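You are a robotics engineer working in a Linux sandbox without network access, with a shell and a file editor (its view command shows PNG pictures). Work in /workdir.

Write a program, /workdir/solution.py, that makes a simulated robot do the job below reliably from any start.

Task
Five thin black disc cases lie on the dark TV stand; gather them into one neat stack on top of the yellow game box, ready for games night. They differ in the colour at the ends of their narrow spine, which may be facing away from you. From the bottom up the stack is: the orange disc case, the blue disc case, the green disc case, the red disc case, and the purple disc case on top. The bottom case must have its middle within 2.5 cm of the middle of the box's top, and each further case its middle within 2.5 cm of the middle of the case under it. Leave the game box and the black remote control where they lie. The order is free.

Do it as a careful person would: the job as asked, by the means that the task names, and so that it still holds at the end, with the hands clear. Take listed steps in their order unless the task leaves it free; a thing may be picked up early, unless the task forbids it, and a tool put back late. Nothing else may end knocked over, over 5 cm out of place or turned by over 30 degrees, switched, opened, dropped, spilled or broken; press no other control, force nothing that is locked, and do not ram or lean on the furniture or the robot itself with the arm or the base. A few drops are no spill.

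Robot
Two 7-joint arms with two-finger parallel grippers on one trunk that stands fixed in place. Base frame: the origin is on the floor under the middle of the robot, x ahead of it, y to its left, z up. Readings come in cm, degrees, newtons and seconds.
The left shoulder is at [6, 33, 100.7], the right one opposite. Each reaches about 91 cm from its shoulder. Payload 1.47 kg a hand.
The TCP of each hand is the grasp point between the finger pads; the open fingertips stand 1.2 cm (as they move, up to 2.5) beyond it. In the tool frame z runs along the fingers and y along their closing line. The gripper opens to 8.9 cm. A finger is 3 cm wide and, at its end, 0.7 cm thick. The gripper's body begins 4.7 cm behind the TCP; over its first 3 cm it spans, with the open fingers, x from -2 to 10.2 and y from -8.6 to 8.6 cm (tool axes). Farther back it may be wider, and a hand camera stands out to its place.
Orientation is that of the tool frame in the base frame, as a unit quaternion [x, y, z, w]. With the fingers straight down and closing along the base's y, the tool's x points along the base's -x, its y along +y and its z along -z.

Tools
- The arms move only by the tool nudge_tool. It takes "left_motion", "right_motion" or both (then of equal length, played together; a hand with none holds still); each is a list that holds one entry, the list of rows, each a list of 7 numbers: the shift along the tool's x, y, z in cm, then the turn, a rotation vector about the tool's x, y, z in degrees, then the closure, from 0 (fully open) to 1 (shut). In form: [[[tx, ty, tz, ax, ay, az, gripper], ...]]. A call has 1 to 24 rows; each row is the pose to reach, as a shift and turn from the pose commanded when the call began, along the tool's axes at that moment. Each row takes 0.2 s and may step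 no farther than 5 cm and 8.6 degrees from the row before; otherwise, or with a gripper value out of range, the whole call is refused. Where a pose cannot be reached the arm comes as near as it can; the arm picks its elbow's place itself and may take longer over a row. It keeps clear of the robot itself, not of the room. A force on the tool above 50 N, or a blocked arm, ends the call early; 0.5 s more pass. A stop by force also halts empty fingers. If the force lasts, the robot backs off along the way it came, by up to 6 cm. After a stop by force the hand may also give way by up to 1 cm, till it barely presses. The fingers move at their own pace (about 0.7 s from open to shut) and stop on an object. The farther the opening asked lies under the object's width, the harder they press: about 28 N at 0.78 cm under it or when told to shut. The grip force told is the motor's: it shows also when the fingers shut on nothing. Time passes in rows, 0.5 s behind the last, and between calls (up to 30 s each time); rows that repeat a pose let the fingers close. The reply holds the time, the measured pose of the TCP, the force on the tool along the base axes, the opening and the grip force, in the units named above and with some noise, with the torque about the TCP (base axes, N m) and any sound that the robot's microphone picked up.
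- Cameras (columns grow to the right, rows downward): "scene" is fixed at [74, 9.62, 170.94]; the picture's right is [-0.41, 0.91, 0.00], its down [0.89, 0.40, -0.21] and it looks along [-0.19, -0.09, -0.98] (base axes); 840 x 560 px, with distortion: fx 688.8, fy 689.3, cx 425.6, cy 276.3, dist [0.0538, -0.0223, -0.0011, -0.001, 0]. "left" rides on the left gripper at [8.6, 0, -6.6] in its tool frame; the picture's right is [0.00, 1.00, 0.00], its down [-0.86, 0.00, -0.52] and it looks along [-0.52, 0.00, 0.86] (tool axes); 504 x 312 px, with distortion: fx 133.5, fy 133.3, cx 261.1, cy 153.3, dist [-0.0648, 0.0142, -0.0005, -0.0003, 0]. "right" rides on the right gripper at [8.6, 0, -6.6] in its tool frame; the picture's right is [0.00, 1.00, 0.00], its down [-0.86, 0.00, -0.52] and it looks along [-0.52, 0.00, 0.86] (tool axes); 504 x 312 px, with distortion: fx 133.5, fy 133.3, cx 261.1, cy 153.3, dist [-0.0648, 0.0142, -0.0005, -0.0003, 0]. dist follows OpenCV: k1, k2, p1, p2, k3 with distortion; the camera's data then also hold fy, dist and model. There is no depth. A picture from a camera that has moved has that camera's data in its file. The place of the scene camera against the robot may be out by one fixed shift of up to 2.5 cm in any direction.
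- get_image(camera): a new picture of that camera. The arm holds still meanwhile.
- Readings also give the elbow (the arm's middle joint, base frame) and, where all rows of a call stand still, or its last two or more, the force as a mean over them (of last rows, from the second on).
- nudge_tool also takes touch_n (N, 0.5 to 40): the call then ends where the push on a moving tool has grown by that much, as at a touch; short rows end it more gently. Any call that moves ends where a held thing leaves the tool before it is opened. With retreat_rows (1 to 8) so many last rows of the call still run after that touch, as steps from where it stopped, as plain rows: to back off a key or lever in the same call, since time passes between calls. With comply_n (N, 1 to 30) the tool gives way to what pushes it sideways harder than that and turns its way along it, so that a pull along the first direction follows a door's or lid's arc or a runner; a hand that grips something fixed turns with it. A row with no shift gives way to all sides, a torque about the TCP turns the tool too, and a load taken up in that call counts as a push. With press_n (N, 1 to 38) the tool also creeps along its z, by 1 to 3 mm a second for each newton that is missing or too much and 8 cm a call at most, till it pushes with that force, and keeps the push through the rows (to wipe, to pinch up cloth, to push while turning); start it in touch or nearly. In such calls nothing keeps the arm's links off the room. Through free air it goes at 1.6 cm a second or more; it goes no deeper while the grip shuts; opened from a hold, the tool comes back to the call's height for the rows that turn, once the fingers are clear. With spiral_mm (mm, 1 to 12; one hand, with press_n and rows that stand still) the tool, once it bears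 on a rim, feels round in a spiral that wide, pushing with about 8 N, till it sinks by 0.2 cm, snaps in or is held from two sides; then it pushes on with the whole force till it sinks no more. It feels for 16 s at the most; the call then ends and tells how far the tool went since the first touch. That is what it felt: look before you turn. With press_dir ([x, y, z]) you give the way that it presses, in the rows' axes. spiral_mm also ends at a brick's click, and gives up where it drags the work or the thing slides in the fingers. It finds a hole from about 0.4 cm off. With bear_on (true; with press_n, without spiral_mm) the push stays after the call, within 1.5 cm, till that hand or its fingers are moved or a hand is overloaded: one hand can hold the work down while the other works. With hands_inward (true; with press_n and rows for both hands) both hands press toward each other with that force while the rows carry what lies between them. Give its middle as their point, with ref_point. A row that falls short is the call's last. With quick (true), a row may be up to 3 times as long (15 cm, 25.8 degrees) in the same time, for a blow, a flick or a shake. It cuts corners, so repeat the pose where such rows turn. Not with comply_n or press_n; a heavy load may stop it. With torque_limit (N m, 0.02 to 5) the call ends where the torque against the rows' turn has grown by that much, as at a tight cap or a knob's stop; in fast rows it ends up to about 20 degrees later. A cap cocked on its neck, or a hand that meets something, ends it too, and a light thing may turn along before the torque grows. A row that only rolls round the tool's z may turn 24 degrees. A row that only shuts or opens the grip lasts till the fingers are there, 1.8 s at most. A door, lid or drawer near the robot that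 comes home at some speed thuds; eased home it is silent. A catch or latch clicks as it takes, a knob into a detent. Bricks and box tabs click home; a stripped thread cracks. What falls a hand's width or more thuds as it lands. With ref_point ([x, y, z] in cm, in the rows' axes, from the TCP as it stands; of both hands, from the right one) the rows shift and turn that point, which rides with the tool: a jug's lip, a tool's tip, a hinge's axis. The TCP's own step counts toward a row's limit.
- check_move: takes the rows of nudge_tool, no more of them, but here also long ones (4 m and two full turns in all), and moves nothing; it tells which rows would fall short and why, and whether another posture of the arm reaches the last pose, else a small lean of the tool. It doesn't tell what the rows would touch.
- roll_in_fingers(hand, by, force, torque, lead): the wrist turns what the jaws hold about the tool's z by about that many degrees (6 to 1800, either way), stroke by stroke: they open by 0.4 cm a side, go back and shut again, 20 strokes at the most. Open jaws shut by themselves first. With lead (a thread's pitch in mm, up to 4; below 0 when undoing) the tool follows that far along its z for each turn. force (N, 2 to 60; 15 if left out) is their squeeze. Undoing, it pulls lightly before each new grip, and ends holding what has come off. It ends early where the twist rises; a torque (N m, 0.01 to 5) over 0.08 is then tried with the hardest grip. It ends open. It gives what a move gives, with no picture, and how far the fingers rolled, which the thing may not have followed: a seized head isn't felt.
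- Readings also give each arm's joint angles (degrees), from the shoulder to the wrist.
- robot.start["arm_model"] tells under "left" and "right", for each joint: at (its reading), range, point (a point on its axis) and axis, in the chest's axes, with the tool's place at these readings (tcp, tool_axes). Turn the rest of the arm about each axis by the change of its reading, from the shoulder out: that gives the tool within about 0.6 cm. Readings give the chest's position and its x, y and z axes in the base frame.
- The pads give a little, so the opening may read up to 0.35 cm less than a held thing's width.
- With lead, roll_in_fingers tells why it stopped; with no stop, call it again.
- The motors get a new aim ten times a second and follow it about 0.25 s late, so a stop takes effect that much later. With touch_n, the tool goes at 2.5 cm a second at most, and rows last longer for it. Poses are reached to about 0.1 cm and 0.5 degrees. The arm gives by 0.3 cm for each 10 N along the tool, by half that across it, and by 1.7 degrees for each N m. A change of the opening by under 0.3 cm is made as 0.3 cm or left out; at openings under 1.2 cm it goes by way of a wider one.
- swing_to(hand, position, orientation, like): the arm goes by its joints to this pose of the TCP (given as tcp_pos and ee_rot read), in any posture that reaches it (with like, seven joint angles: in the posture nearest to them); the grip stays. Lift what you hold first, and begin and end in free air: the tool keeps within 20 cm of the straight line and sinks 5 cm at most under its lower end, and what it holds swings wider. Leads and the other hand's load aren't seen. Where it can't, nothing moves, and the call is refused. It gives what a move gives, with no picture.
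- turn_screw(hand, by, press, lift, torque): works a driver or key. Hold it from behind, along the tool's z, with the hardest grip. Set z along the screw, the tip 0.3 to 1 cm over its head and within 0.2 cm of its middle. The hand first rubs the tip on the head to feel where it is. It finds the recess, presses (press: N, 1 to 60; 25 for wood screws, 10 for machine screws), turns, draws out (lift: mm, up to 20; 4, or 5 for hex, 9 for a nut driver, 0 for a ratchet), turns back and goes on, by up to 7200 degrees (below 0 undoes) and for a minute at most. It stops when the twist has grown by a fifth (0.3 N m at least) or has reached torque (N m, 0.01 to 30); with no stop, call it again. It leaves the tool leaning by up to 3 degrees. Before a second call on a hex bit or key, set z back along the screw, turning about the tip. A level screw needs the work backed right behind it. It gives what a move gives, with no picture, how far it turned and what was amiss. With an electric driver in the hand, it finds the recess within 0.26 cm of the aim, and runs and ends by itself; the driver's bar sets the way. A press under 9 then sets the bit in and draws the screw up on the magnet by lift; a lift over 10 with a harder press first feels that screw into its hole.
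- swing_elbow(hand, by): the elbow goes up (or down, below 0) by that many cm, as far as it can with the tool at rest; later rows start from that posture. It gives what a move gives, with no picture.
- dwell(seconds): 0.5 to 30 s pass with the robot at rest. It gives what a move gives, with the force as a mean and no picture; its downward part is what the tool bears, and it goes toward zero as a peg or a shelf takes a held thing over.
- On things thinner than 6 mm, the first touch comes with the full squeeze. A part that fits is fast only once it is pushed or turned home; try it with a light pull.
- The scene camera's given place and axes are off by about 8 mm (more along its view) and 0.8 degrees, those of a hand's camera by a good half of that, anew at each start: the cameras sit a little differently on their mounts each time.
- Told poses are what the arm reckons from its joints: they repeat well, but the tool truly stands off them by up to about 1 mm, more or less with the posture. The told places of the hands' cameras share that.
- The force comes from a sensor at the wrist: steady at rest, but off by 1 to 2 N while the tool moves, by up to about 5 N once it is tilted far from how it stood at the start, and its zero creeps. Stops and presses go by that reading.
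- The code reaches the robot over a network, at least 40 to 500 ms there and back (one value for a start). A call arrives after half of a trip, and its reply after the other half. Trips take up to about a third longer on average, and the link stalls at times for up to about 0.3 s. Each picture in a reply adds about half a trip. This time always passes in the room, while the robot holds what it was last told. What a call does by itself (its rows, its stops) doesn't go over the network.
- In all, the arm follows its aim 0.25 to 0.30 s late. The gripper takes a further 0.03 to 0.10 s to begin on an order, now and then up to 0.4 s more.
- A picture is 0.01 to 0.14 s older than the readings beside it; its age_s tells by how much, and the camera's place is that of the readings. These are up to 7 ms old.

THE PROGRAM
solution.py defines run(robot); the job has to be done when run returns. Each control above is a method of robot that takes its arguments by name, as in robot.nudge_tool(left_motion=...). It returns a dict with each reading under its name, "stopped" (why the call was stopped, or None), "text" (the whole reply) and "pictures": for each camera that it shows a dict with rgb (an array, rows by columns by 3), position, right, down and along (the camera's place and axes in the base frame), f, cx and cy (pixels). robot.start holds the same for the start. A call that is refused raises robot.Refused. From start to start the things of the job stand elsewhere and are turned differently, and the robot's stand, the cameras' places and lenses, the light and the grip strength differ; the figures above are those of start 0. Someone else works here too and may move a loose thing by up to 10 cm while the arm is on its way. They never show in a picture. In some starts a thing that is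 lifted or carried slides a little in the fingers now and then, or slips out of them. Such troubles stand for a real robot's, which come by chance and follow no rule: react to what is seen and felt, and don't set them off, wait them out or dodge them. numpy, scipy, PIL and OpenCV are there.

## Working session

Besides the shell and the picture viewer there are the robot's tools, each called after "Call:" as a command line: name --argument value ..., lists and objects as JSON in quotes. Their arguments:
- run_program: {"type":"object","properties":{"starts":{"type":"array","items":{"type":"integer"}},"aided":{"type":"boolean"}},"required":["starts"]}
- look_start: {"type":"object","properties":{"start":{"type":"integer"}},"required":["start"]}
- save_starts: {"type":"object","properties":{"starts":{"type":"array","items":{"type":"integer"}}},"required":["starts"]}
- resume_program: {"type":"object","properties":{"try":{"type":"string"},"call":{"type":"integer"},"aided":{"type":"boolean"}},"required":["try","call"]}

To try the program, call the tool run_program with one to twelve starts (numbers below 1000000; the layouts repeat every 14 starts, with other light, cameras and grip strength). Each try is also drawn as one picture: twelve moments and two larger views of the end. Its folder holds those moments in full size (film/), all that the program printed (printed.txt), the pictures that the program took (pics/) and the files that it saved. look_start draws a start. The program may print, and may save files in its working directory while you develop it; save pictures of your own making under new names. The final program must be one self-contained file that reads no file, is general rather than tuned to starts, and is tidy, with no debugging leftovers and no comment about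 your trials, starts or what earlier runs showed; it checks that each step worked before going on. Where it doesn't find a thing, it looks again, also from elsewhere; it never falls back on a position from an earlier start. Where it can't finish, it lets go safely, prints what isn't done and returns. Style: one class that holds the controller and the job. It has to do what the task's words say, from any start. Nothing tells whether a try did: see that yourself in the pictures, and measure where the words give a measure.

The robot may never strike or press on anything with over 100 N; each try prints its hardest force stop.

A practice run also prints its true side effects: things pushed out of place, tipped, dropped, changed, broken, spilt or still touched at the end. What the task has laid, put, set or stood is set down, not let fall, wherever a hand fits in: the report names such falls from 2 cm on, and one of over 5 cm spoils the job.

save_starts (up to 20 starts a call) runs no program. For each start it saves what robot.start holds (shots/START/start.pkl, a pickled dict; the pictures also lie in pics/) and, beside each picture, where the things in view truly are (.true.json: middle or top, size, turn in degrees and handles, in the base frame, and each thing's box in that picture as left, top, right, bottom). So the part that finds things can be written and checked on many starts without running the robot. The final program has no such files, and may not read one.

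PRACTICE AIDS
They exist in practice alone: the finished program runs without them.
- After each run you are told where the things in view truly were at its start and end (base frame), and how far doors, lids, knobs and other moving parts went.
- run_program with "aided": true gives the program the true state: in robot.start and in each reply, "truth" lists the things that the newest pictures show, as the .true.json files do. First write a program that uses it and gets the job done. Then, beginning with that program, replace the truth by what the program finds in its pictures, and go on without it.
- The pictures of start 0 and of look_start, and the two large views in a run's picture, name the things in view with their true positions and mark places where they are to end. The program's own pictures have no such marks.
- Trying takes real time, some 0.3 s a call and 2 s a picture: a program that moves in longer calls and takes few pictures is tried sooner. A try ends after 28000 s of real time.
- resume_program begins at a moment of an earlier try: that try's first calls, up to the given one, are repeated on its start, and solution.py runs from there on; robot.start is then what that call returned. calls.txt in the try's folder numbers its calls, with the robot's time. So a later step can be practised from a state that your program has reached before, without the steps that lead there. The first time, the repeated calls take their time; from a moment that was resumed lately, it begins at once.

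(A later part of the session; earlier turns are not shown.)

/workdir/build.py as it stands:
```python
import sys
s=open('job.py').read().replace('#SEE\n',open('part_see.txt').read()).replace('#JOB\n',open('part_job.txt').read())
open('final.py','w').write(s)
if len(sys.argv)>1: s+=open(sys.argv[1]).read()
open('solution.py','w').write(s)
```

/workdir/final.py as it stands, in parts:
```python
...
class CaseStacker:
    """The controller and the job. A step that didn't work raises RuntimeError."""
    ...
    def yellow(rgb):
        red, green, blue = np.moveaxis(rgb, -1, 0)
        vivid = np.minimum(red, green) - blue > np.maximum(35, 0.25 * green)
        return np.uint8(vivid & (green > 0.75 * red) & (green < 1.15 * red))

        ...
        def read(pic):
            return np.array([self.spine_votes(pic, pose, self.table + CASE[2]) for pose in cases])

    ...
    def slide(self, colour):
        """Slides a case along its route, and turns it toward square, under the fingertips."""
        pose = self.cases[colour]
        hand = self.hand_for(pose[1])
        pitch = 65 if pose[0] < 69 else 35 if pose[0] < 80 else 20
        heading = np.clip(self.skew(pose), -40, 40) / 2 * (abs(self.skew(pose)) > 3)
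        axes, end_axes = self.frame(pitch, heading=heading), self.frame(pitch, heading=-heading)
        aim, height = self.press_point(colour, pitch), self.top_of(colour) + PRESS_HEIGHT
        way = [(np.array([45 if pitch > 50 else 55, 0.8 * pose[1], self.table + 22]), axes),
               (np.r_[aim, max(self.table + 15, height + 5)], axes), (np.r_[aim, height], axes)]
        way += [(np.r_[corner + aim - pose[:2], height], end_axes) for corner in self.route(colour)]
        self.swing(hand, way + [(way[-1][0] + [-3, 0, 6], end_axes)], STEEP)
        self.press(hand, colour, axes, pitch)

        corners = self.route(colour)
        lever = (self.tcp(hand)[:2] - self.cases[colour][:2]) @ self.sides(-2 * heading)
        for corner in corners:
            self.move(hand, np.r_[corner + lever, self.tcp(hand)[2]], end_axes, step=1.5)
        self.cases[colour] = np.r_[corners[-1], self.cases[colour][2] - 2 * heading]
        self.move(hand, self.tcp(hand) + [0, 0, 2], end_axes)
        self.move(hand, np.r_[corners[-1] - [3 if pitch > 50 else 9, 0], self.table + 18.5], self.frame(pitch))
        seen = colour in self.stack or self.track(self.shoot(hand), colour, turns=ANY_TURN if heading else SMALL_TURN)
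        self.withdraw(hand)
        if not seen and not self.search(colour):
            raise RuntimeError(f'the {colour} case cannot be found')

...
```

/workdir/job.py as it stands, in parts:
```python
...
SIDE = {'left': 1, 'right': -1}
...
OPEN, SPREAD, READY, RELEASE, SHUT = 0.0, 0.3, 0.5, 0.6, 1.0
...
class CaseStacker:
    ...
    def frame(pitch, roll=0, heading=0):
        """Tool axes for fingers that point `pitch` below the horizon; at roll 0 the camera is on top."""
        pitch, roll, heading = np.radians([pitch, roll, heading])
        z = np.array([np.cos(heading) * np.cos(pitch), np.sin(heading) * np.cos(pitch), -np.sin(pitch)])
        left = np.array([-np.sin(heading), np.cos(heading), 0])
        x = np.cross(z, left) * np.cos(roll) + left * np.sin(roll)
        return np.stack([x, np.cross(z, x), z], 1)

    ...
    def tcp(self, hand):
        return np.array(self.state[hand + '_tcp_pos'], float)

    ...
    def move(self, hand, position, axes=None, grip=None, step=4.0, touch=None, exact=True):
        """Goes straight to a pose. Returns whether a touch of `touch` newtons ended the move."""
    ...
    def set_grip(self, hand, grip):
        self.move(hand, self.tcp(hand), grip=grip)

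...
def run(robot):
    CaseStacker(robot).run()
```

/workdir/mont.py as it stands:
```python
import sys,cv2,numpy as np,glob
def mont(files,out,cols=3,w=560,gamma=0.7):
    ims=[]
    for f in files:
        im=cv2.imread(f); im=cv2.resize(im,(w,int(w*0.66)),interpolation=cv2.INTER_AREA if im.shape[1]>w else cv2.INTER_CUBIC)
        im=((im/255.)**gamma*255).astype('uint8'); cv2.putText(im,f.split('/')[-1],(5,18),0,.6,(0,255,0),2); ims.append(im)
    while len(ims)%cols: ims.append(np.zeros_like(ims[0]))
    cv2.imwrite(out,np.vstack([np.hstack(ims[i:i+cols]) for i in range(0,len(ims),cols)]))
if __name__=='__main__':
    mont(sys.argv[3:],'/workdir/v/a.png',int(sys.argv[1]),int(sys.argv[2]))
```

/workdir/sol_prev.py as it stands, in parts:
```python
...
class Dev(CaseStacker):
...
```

```bash
cd /workdir && sed -i 's/pitch = 65 if pose\[0\] < 69 else 35 if pose\[0\] < 80 else 20/pitch = 65 if pose[0] < 69 else 30/' part_job.txt && python3 - <<'E'
s=open('/workdir/dev.txt').read()
hook='''
LAY={0:(84,3.5),1:(82.4,4.2),2:(75.6,3.4),3:(79,-2),4:(81.3,6.2),5:(80.8,-1.2),6:(80.1,6.3),7:(87.5,9.2),8:(77.4,4),9:(79.6,1.1),10:(81.7,11.2),11:(74.3,-.3),12:(81.4,-.3),13:(76.8,3.1)}
SCEN={7:'A',11:'A',0:'B',2:'C',3:'D',10:'E',9:'F'}
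class Hook(Dev):
    fired=(); off=np.zeros(2); nc=0
    def scen(s): return SCEN.get(min(LAY,key=lambda k:np.linalg.norm(s.box[:2]-LAY[k])))
    def goal(s,layer): return super().goal(layer)+s.off
    def set_down(s,hand,colour):
        s.nc=0
        if s.scen()=='A' and colour not in s.fired and colour in('orange','green','purple'):
            s.fired+=(colour,); s.off=np.array({'orange':[0,3],'green':[2.5,-2.5],'purple':[-1,-3.]}[colour]); print('Hook misplace',colour)
        super().set_down(hand,colour)
    def push_flush(s,hand,colour):
        super().push_flush(hand,colour); s.off=np.zeros(2)
    def drop(s,hand,colour,yaw=0):
        s.fired+=(colour,); print('Hook drop',s.scen(),colour,s.tcp(hand))
        if yaw: s.move(hand,s.tcp(hand),s.frame(4,90*SIDE[hand],yaw),exact=False)
        s.set_grip(hand,OPEN); s.set_grip(hand,OPEN); s.set_grip(hand,SHUT)
    def carry(s,hand,colour,lead,position,axes,step,touch=None):
        sc=s.scen(); s.nc+=1; go=colour in('blue','red') and colour not in s.fired
        if go and sc=='D' and step==2 and position[0]>60:
            super().carry(hand,colour,lead,s.tcp(hand)*0.65+position*0.35,axes,step); s.drop(hand,colour)
        super().carry(hand,colour,lead,position,axes,step,touch)
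        if go and colour not in s.fired:
            if sc=='B' and step==3: s.drop(hand,colour,-30*SIDE[hand])
            elif sc=='F' and step==3: s.drop(hand,colour)
            elif sc=='C' and step==2 and position[0]>58: s.drop(hand,colour)
            elif sc=='E' and step==2 and position[0]<58: s.drop(hand,colour)
            if colour in s.fired: raise RuntimeError(f'the {colour} case slipped out of the fingers')
'''
i=s.index('def run(robot):')
open('/workdir/hook.txt','w').write(s[:i]+hook+s[i:].replace('Dev(robot)','Hook(robot)'))
E
python3 build.py hook.txt && python3 -c "import solution"
```

```text
(no output)
```

Call:
run_program --starts '[43,48,49,11,14,16,3,24,23]' --aided true

```text
start 43: the program ran to its end; ended at 360 s after 215 calls; force stops 0; side effects: none; picture: runs/013_start43/film.png
truly, at the start (base frame, cm): disc case middle [58.0, 1.7, 68.3], turned 90.0 degrees; board game box middle [82.4, 4.2, 70.1], turned 41.0 degrees; disc case middle [58.0, 20.7, 68.3], turned 90.0 degrees; disc case middle [58.0, -17.3, 68.3], turned 90.0 degrees; disc case middle [58.0, -35.3, 68.3], turned -90.0 degrees; disc case middle [58.0, 38.7, 68.3], turned 90.0 degrees; remote control middle [82.0, -25.0, 68.5], turned -90.0 degrees
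truly, at the end (base frame, cm): disc case middle [82.4, 4.6, 73.3], turned -139.0 degrees; board game box middle [82.4, 4.2, 70.1], turned 41.0 degrees; disc case middle [82.7, 4.2, 74.7], turned -142.0 degrees; disc case middle [82.6, 4.3, 76.1], turned -124.0 degrees; disc case middle [82.4, 4.6, 77.5], turned -124.0 degrees; disc case middle [82.3, 4.1, 78.9], turned -124.0 degrees
truly, parts that move: router front aerial turns from 0 (shut) to 75 (open) degrees: 0 at the start, 0 to 0 on the way, 0 at the end; backup battery power button slides from 0 (shut) to 3 (open) mm: -0 at the start, -0 to -0 on the way, -0 at the end; backup battery test button slides from 0 (shut) to 3 (open) mm: -0 at the start, -0 to -0 on the way, -0 at the end
Done: all five cases are stacked on the box.

start 48: the program ran to its end; ended at 330 s after 215 calls; force stops 0; side effects: none; picture: runs/013_start48/film.png
truly, at the start (base frame, cm): disc case middle [63.0, 1.7, 68.3], turned 90.0 degrees; board game box middle [80.1, 6.3, 70.1], turned -72.0 degrees; disc case middle [63.0, 20.7, 68.3], turned 90.0 degrees; disc case middle [63.0, -17.3, 68.3], turned 90.0 degrees; disc case middle [63.0, -35.3, 68.3], turned -90.0 degrees; disc case middle [63.0, 38.7, 68.3], turned 90.0 degrees; remote control middle [87.0, -25.0, 68.5], turned -90.0 degrees
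truly, at the end (base frame, cm): disc case middle [79.9, 6.0, 73.3], turned -16.0 degrees; board game box middle [80.1, 6.3, 70.1], turned -72.0 degrees; disc case middle [80.2, 6.3, 74.7], turned -23.0 degrees; disc case middle [80.3, 6.2, 76.1], turned 0.0 degrees; disc case middle [79.9, 6.0, 77.5], turned -6.0 degrees; disc case middle [79.9, 6.3, 78.9], turned -6.0 degrees
truly, parts that move: router front aerial turns from 0 (shut) to 75 (open) degrees: 0 at the start, 0 to 0 on the way, 0 at the end; router rear aerial turns from 0 (shut) to 75 (open) degrees: 0 at the start, 0 to 0 on the way, 0 at the end; backup battery power button slides from 0 (shut) to 3 (open) mm: -0 at the start, -0 to -0 on the way, -0 at the end; backup battery test button slides from 0 (shut) to 3 (open) mm: -0 at the start, -0 to -0 on the way, -0 at the end
Done: all five cases are stacked on the box.

start 49: the program ran to its end; ended at 916 s after 577 calls; force stops 0; side effects: disc case is still touched; picture: runs/013_start49/film.png
truly, at the start (base frame, cm): disc case middle [58.0, 6.7, 68.3], turned 90.0 degrees; board game box middle [87.5, 9.2, 70.1], turned 63.0 degrees; disc case middle [58.0, 25.7, 68.3], turned 90.0 degrees; disc case middle [58.0, -12.3, 68.3], turned 90.0 degrees; disc case middle [58.0, -30.3, 68.3], turned -90.0 degrees; disc case middle [58.0, 43.7, 68.3], turned 90.0 degrees; remote control middle [82.0, -20.0, 68.5], turned -90.0 degrees
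truly, at the end (base frame, cm): disc case middle [87.9, 9.1, 73.3], turned 130.0 degrees; board game box middle [87.6, 9.1, 70.1], turned 64.0 degrees; disc case middle [89.9, 6.9, 74.7], turned 130.0 degrees; disc case middle [52.9, -11.9, 68.3], turned 1.0 degrees; disc case middle [58.0, -30.3, 68.3], turned -90.0 degrees; disc case middle [58.0, 43.7, 68.3], turned 90.0 degrees; remote control middle [82.0, -20.0, 68.5], turned -90.0 degrees; plastic table top middle [104.6, -31.2, 60.0], turned -90.0 degrees
truly, parts that move: router front aerial turns from 0 (shut) to 75 (open) degrees: 0 at the start, 0 to 0 on the way, 0 at the end; backup battery power button slides from 0 (shut) to 3 (open) mm: -0 at the start, -0 to -0 on the way, -0 at the end; backup battery test button slides from 0 (shut) to 3 (open) mm: -0 at the start, -0 to -0 on the way, -0 at the end
Hook misplace orange
Centring the orange case.
Setback: the orange case is not on the stack.
Hook misplace green
Setback: the green case has come back with the fingers.
Centring the blue case.
Chk left [55.04  7.28 89.58] [103.8, 41.8, -62.6, 141.8, 33.7, -23.8, 25.4] left hand would fall short: row 3, 4 (row 3: the arm is stretched; short by 2.6 cm and 0.0 degrees; another posture of the arm reaches the last pose)
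Chk left [55.06  7.29 89.61] [103.8, 41.7, -62.6, 141.8, 33.6, -23.8, 25.4] left hand would fall short: row 3, 4 (row 3: the arm is stretched; short by 2.5 cm and 0.0 degrees; another posture of the arm reaches the last pose)
Setback: the left hand fell short of [91.9  5.1 77.8].
Chk left [55.01  3.98 89.6 ] [57.7, 11.7, -26.3, 127.3, -154.8, 18.3, 166.4] left hand would fall short: row 2, 3, 4 (row 2: the arm is stretched; short by 3.4 cm and 0.0 degrees; another posture of the arm reaches the last pos
Chk left [55.    3.97 89.61] [57.7, 11.7, -26.3, 127.3, -154.8, 18.3, 166.4] left hand would fall short: row 2, 3, 4 (row 2: the arm is stretched; short by 2.6 cm and 0.0 degrees; another posture of the arm reaches the last pos
Setback: the left hand fell short of [ 88.7 -17.5  77.7].
Centring the blue case.
Centring the blue case.
Centring the blue case.
Centring the blue case.
Centring the blue case.
Centring the blue case.
Centring the blue case.
Centring the blue case.
Centring the blue case.
Centring the blue case.
Centring the blue case.
Centring the blue case.
Centring the blue case.
Centring the blue case.
Centring the blue case.
Centring the blue case.
Centring the blue case.
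Centring the blue case.
Centring the blue case.
Centring the blue case.
Centring the blue case.
Centring the blue case.
Centring the blue case.
CRASH Traceback (most recent call last):

start 11: the program ran to its end; ended at 503 s after 303 calls; force stops 0; side effects: game was pushed out of place; picture: runs/013_start11/film.png
truly, at the start (base frame, cm): disc case middle [58.0, -3.3, 68.3], turned 90.0 degrees; board game box middle [74.3, -0.3, 70.1], turned -93.0 degrees; disc case middle [58.0, 15.7, 68.3], turned 90.0 degrees; disc case middle [58.0, -22.3, 68.3], turned 90.0 degrees; disc case middle [58.0, -40.3, 68.3], turned -90.0 degrees; disc case middle [58.0, 33.7, 68.3], turned 90.0 degrees; remote control middle [82.0, -30.0, 68.5], turned -90.0 degrees
truly, at the end (base frame, cm): disc case middle [58.0, -3.3, 68.3], turned 90.0 degrees; board game box middle [79.6, 0.1, 70.1], turned -90.0 degrees; disc case middle [58.0, 15.7, 68.3], turned 90.0 degrees; disc case middle [58.0, -22.3, 68.3], turned 90.0 degrees; disc case middle [58.0, -40.3, 68.3], turned -90.0 degrees; disc case middle [58.0, 33.7, 68.3], turned 90.0 degrees
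Setback: the spines' colours could not be read.
Setback: the spines' colours could not be read.
Setback: only 4 disc cases were found.
Setback: the spines' colours could not be read.
Setback: the game box is not in sight.
Not done: not stacked are orange, blue, green, red, purple.

start 14: the program ran to its end; ended at 434 s after 284 calls; force stops 0; side effects: none; picture: runs/013_start14/film.png
truly, at the start (base frame, cm): disc case middle [63.0, 1.7, 68.3], turned 90.0 degrees; board game box middle [84.0, 3.5, 70.1], turned 117.0 degrees; disc case middle [63.0, 20.7, 68.3], turned 90.0 degrees; disc case middle [63.0, -17.3, 68.3], turned 90.0 degrees; disc case middle [63.0, -35.3, 68.3], turned -90.0 degrees; disc case middle [63.0, 38.7, 68.3], turned 90.0 degrees; remote control middle [87.0, -25.0, 68.5], turned -90.0 degrees
truly, at the end (base frame, cm): disc case middle [84.0, 3.5, 73.3], turned -42.0 degrees; board game box middle [84.0, 3.5, 70.1], turned 117.0 degrees; disc case middle [83.9, 3.8, 74.7], turned -26.0 degrees; disc case middle [83.9, 3.8, 76.1], turned 41.0 degrees; disc case middle [84.0, 3.5, 77.5], turned 54.0 degrees; disc case middle [83.8, 3.6, 78.9], turned 54.0 degrees
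truly, parts that move: router front aerial turns from 0 (shut) to 75 (open) degrees: 0 at the start, 0 to 0 on the way, 0 at the end; router rear aerial turns from 0 (shut) to 75 (open) degrees: 0 at the start, 0 to 0 on the way, 0 at the end; power strip switch slides from 0 (shut) to 12 (open) mm: 12 at the start, 12 to 12 on the way, 12 at the end; backup battery power button slides from 0 (shut) to 3 (open) mm: -0 at the start, -0 to -0 on the way, -0 at the end; backup battery test button slides from 0 (shut) to 3 (open) mm: -0 at the start, -0 to -0 on the way, -0 at the end
Hook drop B blue [59.21  3.35 77.11]
Setback: the blue case slipped out of the fingers.
Hook drop B red [59.05  3.41 79.85]
Setback: the red case slipped out of the fingers.
Done: all five cases are stacked on the box.

start 16: the program ran to its end; ended at 988 s after 628 calls; force stops 0; side effects: disc case is still touched; picture: runs/013_start16/film.png
truly, at the start (base frame, cm): disc case middle [58.0, 1.7, 68.3], turned 90.0 degrees; board game box middle [75.6, 3.4, 70.1], turned 68.0 degrees; disc case middle [58.0, 20.7, 68.3], turned 90.0 degrees; disc case middle [58.0, -17.3, 68.3], turned 90.0 degrees; disc case middle [58.0, -35.3, 68.3], turned -90.0 degrees; disc case middle [58.0, 38.7, 68.3], turned 90.0 degrees
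truly, at the end (base frame, cm): disc case middle [75.6, 2.9, 73.3], turned 162.0 degrees; board game box middle [75.6, 3.4, 70.1], turned 68.0 degrees; disc case middle [76.8, 3.1, 74.7], turned 168.0 degrees; disc case middle [72.6, 3.1, 78.1], turned -178.0 degrees; disc case middle [54.0, -34.2, 68.3], turned 5.0 degrees; disc case middle [57.0, 39.0, 68.3], turned -3.0 degrees; router front aerial middle [71.0, -5.8, 44.4], turned to 0.0 degrees (shut 0.0, open 75.0); remote control middle [82.5, -27.3, 68.5], turned -73.0 degrees; tablet charger plug middle [67.1, 7.3, 42.0], turned -78.0 degrees; backup battery plug middle [72.9, 8.5, 41.2], turned -78.0 degrees; power strip middle [70.5, 8.0, 38.1], turned -78.0 degrees; router lead middle [83.7, 9.8, 41.2]; tablet middle [69.8, 35.4, 51.4], turned -87.0 degrees; backup battery cord middle [79.4, 16.1, 38.8]; router middle [76.5, -13.0, 38.5], turned -94.0 degrees
truly, parts that move: router front aerial turns from 0 (shut) to 75 (open) degrees: 0 at the start, 0 to 0 on the way, 0 at the end; backup battery power button slides from 0 (shut) to 3 (open) mm: -0 at the start, -0 to -0 on the way, -0 at the end; backup battery test button slides from 0 (shut) to 3 (open) mm: -0 at the start, -0 to -0 on the way, -0 at the end
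Hook drop C blue [65.32  3.26 77.12]
Setback: the blue case slipped out of the fingers.
Hook drop C red [65.44  3.34 79.89]
Setback: the red case slipped out of the fingers.
Setback: the case taken for red is green.
Setback: the case taken for red is green.
Setback: the red case has come back with the fingers.
Setback: the red case has come back with the fingers.
Setback: the case taken for red is green.
CRASH Traceback (most recent call last):

start 3: the program ran to its end; ended at 671 s after 433 calls; force stops 0; side effects: none; picture: runs/013_start3/film.png
truly, at the start (base frame, cm): disc case middle [58.0, -3.2, 68.3], turned 90.0 degrees; board game box middle [79.0, -2.0, 70.1], turned 142.0 degrees; disc case middle [58.0, 15.8, 68.3], turned 90.0 degrees; disc case middle [58.0, -22.2, 68.3], turned 90.0 degrees; disc case middle [58.0, -40.3, 68.3], turned -90.0 degrees; disc case middle [58.0, 33.8, 68.3], turned 90.0 degrees; remote control middle [82.0, -30.0, 68.5], turned -90.0 degrees
truly, at the end (base frame, cm): disc case middle [79.7, -2.1, 73.3], turned -120.0 degrees; board game box middle [79.1, -2.0, 70.1], turned 142.0 degrees; disc case middle [82.0, -1.9, 74.7], turned -72.0 degrees; disc case middle [79.0, -1.9, 76.1], turned -55.0 degrees; disc case middle [79.0, -1.6, 77.5], turned -55.0 degrees; disc case middle [78.9, -1.9, 78.9], turned -55.0 degrees
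truly, parts that move: router front aerial turns from 0 (shut) to 75 (open) degrees: 0 at the start, 0 to 0 on the way, 0 at the end; router power button slides from 0 (shut) to 3 (open) mm: -0 at the start, -0 to -0 on the way, -0 at the end; router pairing button slides from 0 (shut) to 3 (open) mm: -0 at the start, -0 to -0 on the way, -0 at the end; router rear aerial turns from 0 (shut) to 75 (open) degrees: 0 at the start, 0 to 0 on the way, 0 at the end; backup battery power button slides from 0 (shut) to 3 (open) mm: -0 at the start, -0 to -0 on the way, -0 at the end; backup battery test button slides from 0 (shut) to 3 (open) mm: -0 at the start, -0 to -0 on the way, -0 at the end
Hook drop D blue [59.02 -2.29 77.11]
Hook drop D red [59.08 -1.99 79.89]
Centring the green case.
Setback: the red case would not slide to the edge.
Done: all five cases are stacked on the box.

start 24: the program ran to its end; ended at 462 s after 296 calls; force stops 0; side effects: none; picture: runs/013_start24/film.png
truly, at the start (base frame, cm): disc case middle [63.0, 6.7, 68.3], turned 90.0 degrees; board game box middle [81.7, 11.2, 70.1], turned 74.0 degrees; disc case middle [63.0, 25.7, 68.3], turned 90.0 degrees; disc case middle [63.0, -12.3, 68.3], turned 90.0 degrees; disc case middle [63.0, -30.3, 68.3], turned -90.0 degrees; disc case middle [63.0, 43.7, 68.3], turned 90.0 degrees; remote control middle [87.0, -20.0, 68.5], turned -90.0 degrees
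truly, at the end (base frame, cm): disc case middle [81.8, 11.0, 73.3], turned -165.0 degrees; board game box middle [81.7, 11.2, 70.1], turned 74.0 degrees; disc case middle [81.9, 11.1, 74.7], turned -134.0 degrees; disc case middle [81.9, 11.2, 76.1], turned -78.0 degrees; disc case middle [81.8, 11.2, 77.5], turned -78.0 degrees; disc case middle [81.7, 11.1, 78.9], turned -78.0 degrees
truly, parts that move: router front aerial turns from 0 (shut) to 75 (open) degrees: 0 at the start, 0 to 0 on the way, 0 at the end; backup battery power button slides from 0 (shut) to 3 (open) mm: -0 at the start, -0 to -0 on the way, -0 at the end; backup battery test button slides from 0 (shut) to 3 (open) mm: -0 at the start, -0 to -0 on the way, -0 at the end
Hook drop E blue [51.58 25.69 75.32]
Setback: the blue case slipped out of the fingers.
Hook drop E red [ 51.92 -30.39  75.33]
Setback: the red case slipped out of the fingers.
Done: all five cases are stacked on the box.

start 23: the program ran to its end; ended at 529 s after 290 calls; force stops 0; side effects: none; picture: runs/013_start23/film.png
truly, at the start (base frame, cm): disc case middle [58.0, -3.3, 68.3], turned 90.0 degrees; board game box middle [79.6, 1.1, 70.1], turned -76.0 degrees; disc case middle [58.0, 15.7, 68.3], turned 90.0 degrees; disc case middle [58.0, -22.3, 68.3], turned 90.0 degrees; disc case middle [58.0, -40.3, 68.3], turned -90.0 degrees; disc case middle [58.0, 33.7, 68.3], turned 90.0 degrees
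truly, at the end (base frame, cm): disc case middle [80.0, 1.1, 73.3], turned -164.0 degrees; board game box middle [79.6, 1.1, 70.1], turned -76.0 degrees; disc case middle [80.2, 1.0, 74.7], turned -159.0 degrees; disc case middle [80.2, 1.2, 76.1], turned -154.0 degrees; disc case middle [80.0, 1.1, 77.5], turned -155.0 degrees; disc case middle [79.9, 1.0, 78.9], turned -155.0 degrees
truly, parts that move: router front aerial turns from 0 (shut) to 75 (open) degrees: 0 at the start, 0 to 0 on the way, 0 at the end; router power button slides from 0 (shut) to 3 (open) mm: -0 at the start, -0 to -0 on the way, -0 at the end; router pairing button slides from 0 (shut) to 3 (open) mm: -0 at the start, -0 to -0 on the way, -0 at the end; backup battery power button slides from 0 (shut) to 3 (open) mm: -0 at the start, -0 to -0 on the way, -0 at the end; backup battery test button slides from 0 (shut) to 3 (open) mm: -0 at the start, -0 to -0 on the way, -0 at the end
Hook drop F blue [54.52  1.22 77.24]
Setback: the blue case slipped out of the fingers.
Hook drop F red [54.38  1.01 79.97]
Setback: the red case slipped out of the fingers.
Done: all five cases are stacked on the box.
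```

```bash
cd /workdir && head -90 runs/013_start11/log.txt | cut -c1-230; ls runs/013_start11/pics | head -30; python3 mont.py 2 700 $(ls runs/013_start11/pics/*.png | head -6)
```

```text
  2 l [39.91 22.   90.01] e0.10 [-0.1, -0.5, 0.2] gap 8.88  
  3 r [ 39.95 -22.05  95.41] e0.08 [0.3, 0.4, 0.7] gap 8.88  
    box (array([69.12, -3.55, 87.78]), np.float64(0.4722222222222222))
    find scene 0.81+0.89[ 55.2  12.7 -90. ] 0.75+0.50[ 56.2 -32.6 -89.1] 0.73+0.75[55.3 -2.7 90. ] 0.71+0.72[ 55.4 -22.1 -88.7] 0.64+0.81[ 55.2  22.8 -89.3] 0.44+0.06[ 61.8 -55.8 -87.8] 0.40+0.08[ 71.3 -52.9 -62.3]
  7 l [ 39.93  20.37 106.81] e0.08 [0.1, 0.0, -0.3] gap 8.88  
  9 r [ 39.98 -17.64 106.83] e0.06 [0.1, 0.3, 0.3] gap 8.88  
  swing right [ 38.97 -39.98 111.25] [-10.4, -47.3, -3.6, 139.9, 3.1, 63.0, -14.2]
  swing left [ 44.98  15.51 108.24] [-15.3, -35.2, 35.7, 132.0, 14.3, 53.9, 13.1]
  20 l [ 52.27  19.37 108.81] e0.09 [0.2, -0.5, 0.1] gap 8.88  
  22 l [ 44.89  15.4  108.16] e0.18 [0.5, -0.2, -0.2] gap 8.88  
    find left 0.62+0.44[58.6  6.  90. ] 0.53+0.64[59.3 16.5 87.4] 0.49+0.67[ 59.5  -5.7 -90.3] 0.47+0.42[60.4 27.1  0.2]
  swing left [ 38.98  40.01 111.26] [-16.0, -47.2, -0.1, 139.9, 7.5, 63.3, -18.1]
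  swing right [ 45.04 -13.46 108.26] [-9.5, -31.2, 33.9, 130.1, 8.8, 53.5, 20.2]
  29 r [ 52.16 -16.47 108.85] e0.21 [0.6, 0.1, 0.3] gap 8.88  
  31 r [ 44.99 -13.38 108.15] e0.14 [0.1, 0.0, 0.3] gap 8.88  
    find right 0.62+0.72[ 59.2  -8.2 -90.9] 0.55+0.72[ 58.9   2.6 -89.8] 0.52+0.44[ 60.3 -29.7   1.8] 0.51+0.50[ 60.2 -21.2   0.1]
  swing right [ 39.01 -40.   111.22] [-9.7, -47.5, -4.1, 140.2, 2.7, 62.6, -14.0]
  swing left [ 44.99  31.48 108.28] [-16.3, -38.4, 14.9, 139.2, 12.6, 53.6, -7.7]
  38 l [ 57.15  39.18 108.8 ] e0.17 [-0.1, 0.0, 0.0] gap 8.88  
  40 l [ 45.05  31.62 108.25] e0.16 [0.5, -0.3, 0.1] gap 8.88  
    find left 0.50+0.25[87.8 45.8 89.6] 0.47+0.69[61.3 13.7 90.6] 0.45+0.25[87.8 38.3 90.3] 0.41+0.22[ 89.8  22.  -34.3]
  swing left [ 39.    40.03 111.26] [-18.4, -47.1, 1.4, 139.8, 9.1, 63.6, -19.5]
  swing right [ 45.06 -29.34 108.32] [-8.8, -37.4, 12.1, 138.9, 7.9, 52.9, -0.8]
  47 r [ 57.13 -36.6  108.81] e0.10 [0.4, 0.3, 0.0] gap 8.88  
  49 r [ 44.97 -29.31 108.24] e0.05 [0.2, 0.0, 0.3] gap 8.88  
    find right 0.64+0.56[ 61.9 -13.9  -0.6] 0.55+0.56[ 62.1 -37.1  -0.9] 0.48+0.36[ 88.1 -27.8 -89.8] 0.46+0.72[ 61.9 -28.9  -0. ]
table 85.65371609500285 edge [-0.01 49.23] box [68.34 -4.84 87.79] {'scene': array([ 0.24,  0.09, -0.09, -0.2 ,  0.11,  0.12]), 'left': array([-0.05,  0.1 ,  0.06, -0.12, -0.05, -0.02]), 'right': array([ 0.  ,  0.02, -0.02, -0.01,
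[[ 55.73  12.47 -89.96]
 [ 55.8   -3.06  89.84]
 [ 55.66  22.66 -89.26]
 [ 55.84 -22.43 -90.01]
 [ 61.93 -37.24  -0.26]]
[[0. 0. 0. 0. 0.]
 [0. 0. 0. 0. 0.]
 [0. 0. 0. 0. 0.]
 [0. 0. 0. 0. 0.]
 [0. 0. 0. 0. 0.]]
  swing right [ 38.93 -39.94 110.71] [-14.5, -47.6, -1.1, 141.1, 6.6, 62.4, -17.1]
  swing left [ 45.03   9.88 107.68] [-24.1, -48.2, 52.4, 138.7, 28.7, 39.0, 12.9]
  57 l [68.83 12.44 98.76] e0.15 [0.3, -0.6, 0.0] gap 8.88  
  60 l [ 44.93  10.1  107.45] e0.25 [0.5, -0.3, 0.5] gap 8.88  
  swing left [ 39.    40.06 110.63] [-22.3, -47.5, 3.9, 140.9, 12.3, 63.1, -22.2]
  swing right [ 44.97  -2.55 107.66] [-24.0, -38.9, 60.1, 129.9, 14.3, 38.6, 31.2]
  68 r [68.83 -2.88 98.73] e0.19 [0.4, 0.5, 0.8] gap 8.88  
  71 r [ 44.96  -2.52 107.48] e0.19 [-0.1, 0.1, 0.6] gap 8.88  
  swing right [ 39.03 -39.97 110.66] [-22.0, -47.4, 3.9, 140.8, 12.0, 63.1, -22.0]
  swing left [ 45.06  18.13 107.65] [-33.4, -59.6, 48.0, 144.7, 46.7, 46.0, -10.8]
  78 l [68.68 22.61 98.77] e0.13 [0.7, -0.2, 0.3] gap 8.88  
  81 l [ 44.92  18.24 107.4 ] e0.29 [0.2, 0.0, -0.1] gap 8.88  
  swing left [ 38.98  40.13 110.66] [-31.3, -48.4, 9.6, 140.7, 18.8, 64.5, -28.2]
  swing right [ 45.07 -17.91 107.66] [-33.2, -59.5, 48.0, 144.7, 47.1, 45.8, -10.9]
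  87 r [ 68.82 -22.54  98.74] e0.14 [1.0, 0.0, 0.3] gap 8.88  
  90 r [ 45.02 -17.7  107.53] e0.27 [0.7, 0.3, 0.1] gap 8.88  
  swing right [ 45.   -29.75 107.72] [-42.6, -60.0, 37.6, 149.8, 52.7, 49.6, -32.9]
  95 r [ 75.07 -37.33  98.76] e0.19 [1.0, 0.2, 0.7] gap 8.88  
  98 r [ 44.92 -29.57 107.48] e0.30 [0.8, 0.2, 0.4] gap 8.88  
  swing right [ 39.02 -40.02 110.68] [-38.6, -49.4, 14.1, 140.2, 24.1, 66.8, -32.4]
  swing left [ 44.97   9.92 107.66] [2.2, -11.2, 51.9, 124.0, 123.7, -42.5, -87.5]
  105 l [41.76 12.45 98.72] e0.08 [0.2, -0.2, 0.2] gap 8.88  
  107 l [ 45.03  10.05 107.64] e0.08 [0.4, -0.3, 0.4] gap 8.88  
  swing left [ 38.97  39.94 110.65] [-49.8, -51.8, 20.6, 139.3, 31.5, 70.8, -39.2]
  swing right [ 45.06  -2.47 107.67] [46.5, 5.7, 19.2, 112.1, 113.3, -56.4, -77.9]
  116 r [41.66 -3.03 98.58] e0.16 [1.1, 0.2, 0.5] gap 8.88  
  118 r [ 45.11  -2.51 107.8 ] e0.19 [1.2, -0.1, 0.2] gap 8.88  
  swing right [ 38.98 -40.08 110.71] [-48.9, -51.4, 20.0, 139.2, 30.6, 70.5, -38.4]
  swing left [ 45.04  18.07 107.69] [21.2, -21.2, 23.6, 134.6, 125.2, -35.5, -96.0]
  127 l [41.63 22.69 98.7 ] e0.06 [0.2, -0.4, -0.3] gap 8.88  
  129 l [ 45.    18.1  107.64] e0.03 [0.3, -0.3, 0.0] gap 8.88  
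  swing left [ 38.97  40.02 110.68] [-49.0, -51.7, 20.0, 139.5, 31.0, 70.3, -38.6]
  swing right [ 45.01 -17.92 107.66] [21.3, -21.2, 23.7, 134.5, 125.2, -35.7, -95.3]
  138 r [ 41.83 -22.41  98.68] e0.03 [0.7, 0.0, 0.3] gap 8.88  
  140 r [ 45.   -18.07 107.64] e0.13 [0.8, 0.1, 0.5] gap 8.88  
  swing right [ 44.98 -29.74 107.63] [84.3, -48.6, -36.1, 147.2, 96.0, -62.3, -93.1]
  145 r [ 47.93 -37.34  98.68] e0.10 [0.6, 0.2, 0.7] gap 8.88  
  147 r [ 44.99 -29.75 107.61] e0.06 [0.6, -0.5, 0.9] gap 8.88  
Setback: the spines' colours could not be read.
  148 r [ 44.97 -29.76 107.66] e0.05 [0.9, -0.2, 0.6] gap 4.48  
  150 r [ 44.97 -29.76 107.66] e0.00 [0.7, -0.2, 0.8] gap 4.48  
  151 r [ 45.07 -29.71 104.62] e0.12 [0.9, -0.1, 0.6] gap 4.48  
  153 l [ 39.97  22.13 110.69] e0.13 [0.0, -0.3, 0.1] gap 8.88  
  155 r [ 40.   -22.06 104.67] e0.07 [1.4, 0.3, 0.4] gap 8.84  
    box (array([76.92, -1.26, 87.76]), np.float64(0.5277777777777778))
    find scene 0.97+0.42[57.6 35.6  0.4] 0.89+0.50[58.9 -2.9  0.3] 0.88+0.44[57.6 17.4  0.7] 0.86+0.50[ 57.2 -43.3  90.8] 0.82+0.50[ 59.  -23.2   0.4] 0.42+0.39[56.3  3.1 91.8]
  159 l [41.1  17.22 79.44] e0.20 [0.2, -0.1, 0.1] gap 8.88  
  163 r [ 41.31 -20.68  79.36] e0.11 [1.1, -0.3, 0.4] gap 8.84  
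  swing right [ 38.97 -40.05  83.98] [-16.3, -5.8, -10.6, 147.8, -146.2, -18.2, 122.5]
  swing left [44.94 13.09 80.98] [-11.7, 31.2, 62.7, 133.1, 98.1, -44.3, -68.1]
  173 l [54.29 16.43 81.36] e0.11 [0.4, -0.6, 0.1] gap 8.88  
  175 l [44.92 13.01 80.97] e0.12 [0.3, -0.5, 0.1] gap 8.88  
    find left 0.70+0.47[53.9 37.7 89.6] 0.68+0.50[54.8 12.9 -0.7] 0.67+0.47[59.9 -8.2 -0.1] 0.61+0.50[60.8 16.3 90. ]
000_left.json
000_left.png
000_right.json
000_right.png
000_scene.json
000_scene.png
003_scene.json
003_scene.png
005_left.json
005_left.png
008_right.json
008_right.png
014_left.json
014_left.png
021_right.json
021_right.png
029_left.json
029_left.png
037_right.json
037_right.png
044_left.json
044_left.png
052_right.json
052_right.png
060_left.json
060_left.png
067_right.json
067_right.png
074_right.json
074_right.png
```

View /workdir/v/a.png

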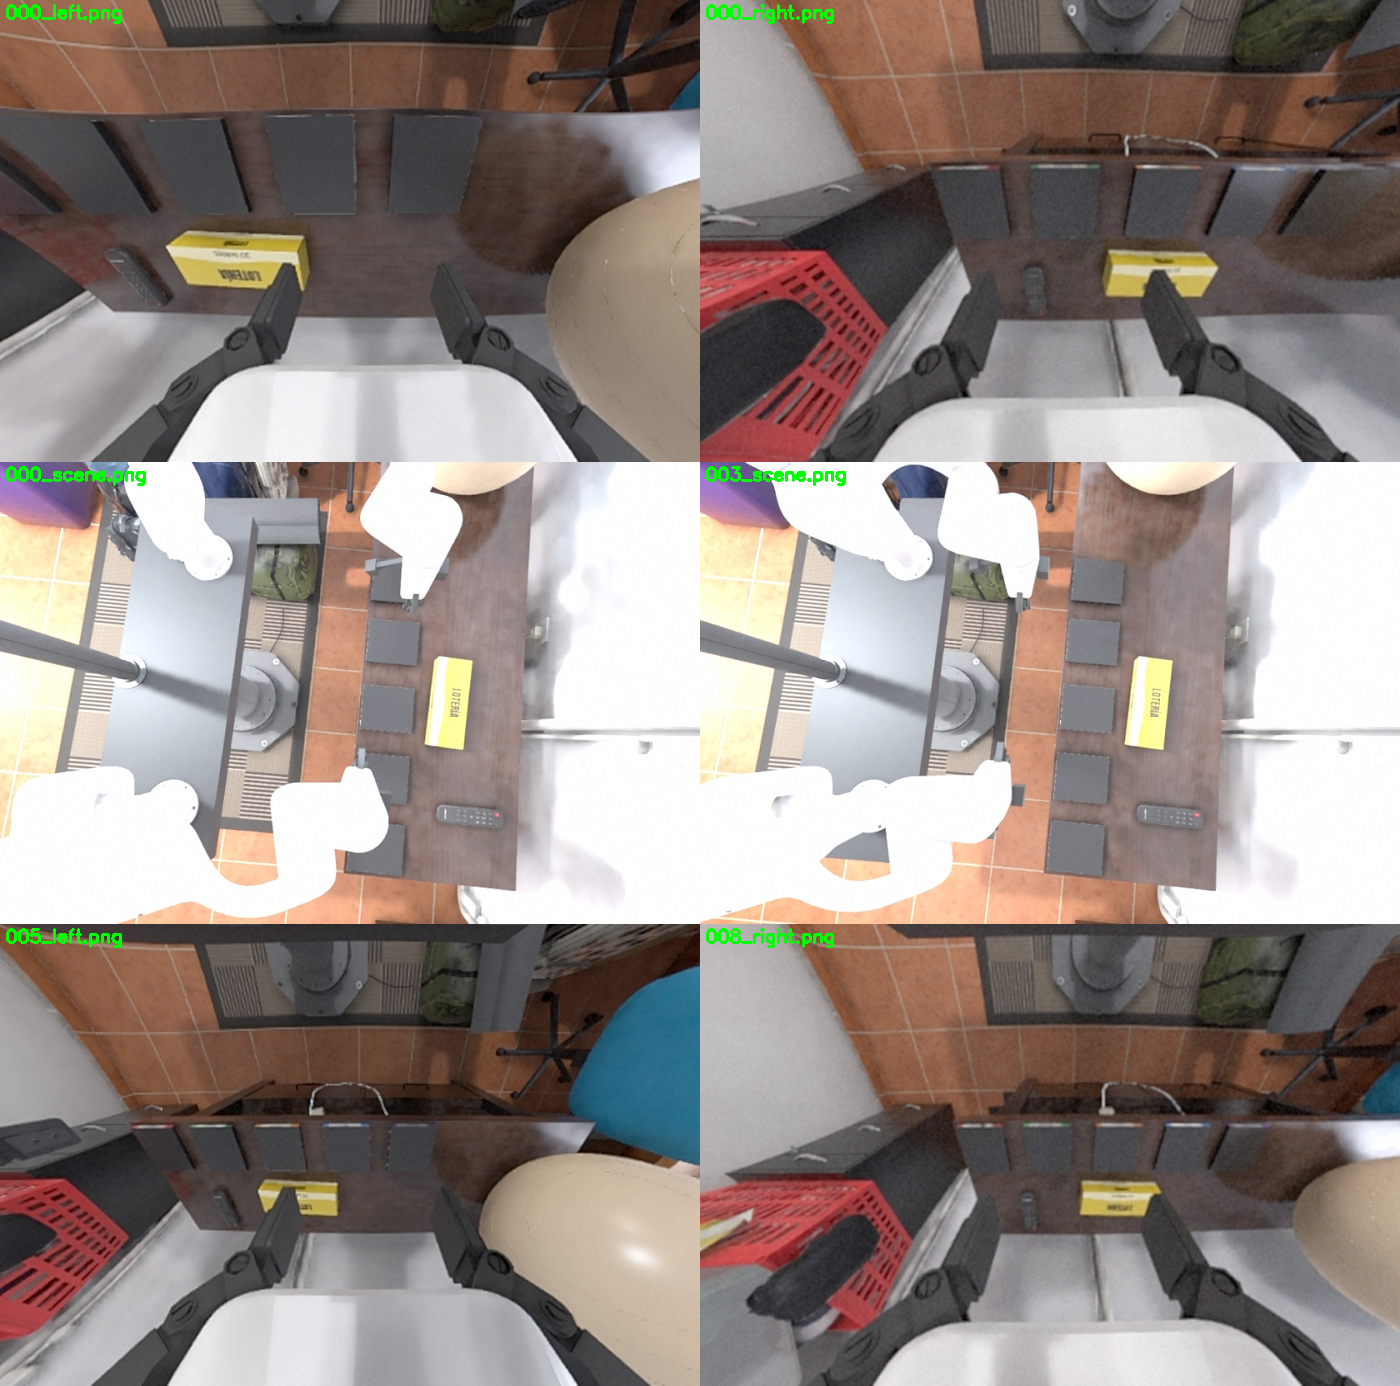

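```bash
cd /workdir && cat util.py t3.py | head -60; ls shots | wc -l; python3 - <<'E'
import cv2,numpy as np
from final import *
im=cv2.imread('runs/013_start11/pics/003_scene.png'); rgb=im[...,::-1].astype(np.float32)
m=cv2.morphologyEx(CaseStacker.yellow(rgb),cv2.MORPH_CLOSE,np.ones((5,5),np.uint8))
print(rgb[260,545],rgb[260,525],rgb[200,30],rgb[400,20])
o=im.copy(); o[m>0]=(255,0,255); cv2.imwrite('v/a.png',o)
E
```

```text
import pickle, json, cv2, numpy as np
from scipy.spatial.transform import Rotation as Rot
def load(i): return pickle.load(open(f'/workdir/shots/{i}/start.pkl','rb'))
def truth(i): return json.load(open(f'/workdir/shots/{i}/pics/000_scene.true.json'))['things']
def loadpic(path):
    p=json.load(open(path.replace('.png','.json')))
    for k in ('position','right','down','along','dist'): p[k]=np.array(p[k],float)
    p['rgb']=cv2.imread(path)[:,:,::-1].copy()
    return p
def proj(p,P):
    P=np.asarray(P,float)-p['position']
    x=P@p['right'];y=P@p['down'];z=P@p['along']
    x=x/z;y=y/z;r2=x*x+y*y;k1,k2,p1,p2,k3=p['dist']
    g=1+k1*r2+k2*r2*r2+k3*r2**3
    return np.stack([p['cx']+p['f']*(x*g+2*p1*x*y+p2*(r2+2*x*x)),p['cy']+p['fy']*(y*g+p1*(r2+2*y*y)+2*p2*x*y)],-1)
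def ray(p,uv):
    K=np.array([[p['f'],0,p['cx']],[0,p['fy'],p['cy']],[0,0,1]])
    n=cv2.undistortPointsIter(np.array(uv,float).reshape(-1,1,2),K,np.array(p['dist']),None,None,(3,50,1e-9)).reshape(-1,2)
    return n[:,:1]*p['right']+n[:,1:]*p['down']+p['along']
def back(p,uv,z):
    d=ray(p,uv); return p['position']+d*((z-p['position'][2])/d[:,2:])
def ortho(p,z,x0=40,x1=105,y0=-60,y1=60,s=0.125):
    X,Y=np.meshgrid(np.arange(x1,x0,-s),np.arange(y1,y0,-s),indexing='ij')
    uv=proj(p,np.stack([X,Y,np.full_like(X,z)],-1)).astype('float32')
    return cv2.remap(p['rgb'],uv[...,0],uv[...,1],cv2.INTER_LINEAR)
def fk(m,q):
    R=np.eye(3);t=np.zeros(3);pts=[];axs=[]
    for a,p,ax,qi in zip(m['at'],m['point'],m['axis'],q):
        p=np.array(p);ax=np.array(ax)
        pts.append(R@p+t);axs.append(R@ax)
        r=Rot.from_rotvec(ax/np.linalg.norm(ax)*np.radians(qi-a)).as_matrix()
        t=t+R@(p-r@p);R=R@r
    o=np.array([0,0,100.7])
    return R@m['tcp']+t+o,R@np.array(m['tool_axes']).T,np.array(pts)+o,np.array(axs)
# offline: replay hand pictures through track at low hover, and the planner on all slots
from util import *; import final,glob,time
from final import *
np.set_printoptions(precision=2,suppress=True,linewidth=200)
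class R:
    start=load(0)
    def get_image(s,camera):
        p=loadpic(s.f)
        if camera!='scene':
            Rc=np.stack([p['right'],p['down'],p['along']],1)@np.array([[0,1,0],[-.857,0,-.515],[-.515,0,.857]])
            S.state=dict(S.state); S.state[camera+'_ee_rot']=Rot.from_matrix(Rc).as_quat(); S.state[camera+'_tcp_pos']=p['position']-Rc@[8.6,0,-6.6]; S.state[camera+'_finger_gap']=6.2
        return {'pictures':{camera:p}}
ims=[]; r=R(); S=CaseStacker(r); S.table=67.6
for d in sorted(glob.glob('runs/008_start*')):
    T=[t for t in truth(int(d.split('start')[1])%14) if t['name']=='disc case'][0]['centre']
    fs=[f for f in sorted(glob.glob(f'{d}/pics/*.png')) if 'scene' not in f and '000_' not in f][4:7]
    o=[]
    for f in fs[:2]:
        r.f=f; p=S.shoot(f[:-4].split('_')[-1])
        if 'start16' in d or 'start23' in d: im=p['rgb'][...,::-1].copy(); im[np.isnan(p['tone'][...,0]),2]+=70; ims.append(im)
        sc=S.scan(p,69,np.array(T[:2])-12,np.array(T[:2])+12,2)
        o.append(' '.join('%.2f+%.2f%s'%(s,S.fit(p,g,CASE,69)[1],np.round(S.fit(p,g,CASE,69)[0]-[*T[:2],0],1)) for g,s in sc))
    r.f=fs[2]; p=S.shoot(fs[2][:-4].split('_')[-1])
    print(d[9:],' | '.join(o),S.spine_votes(p,np.array([T[0]-4.9,T[1],0]),69))
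    r.f=d+'/pics/016_scene.png'; p=S.shoot('scene'); print('     scene',' '.join('%.2f+%.2f'%(s,S.fit(p,g,CASE,69)[1]) for g,s in S.scan(p,69,(42,-58),(105,58),7)))
cv2.imwrite('v/a.png',np.vstack([np.hstack(ims[:2]),np.hstack(ims[2:])]))
14
[254. 253. 128.] [253. 254. 250.] [255. 246. 215.] [255. 255. 255.]
```

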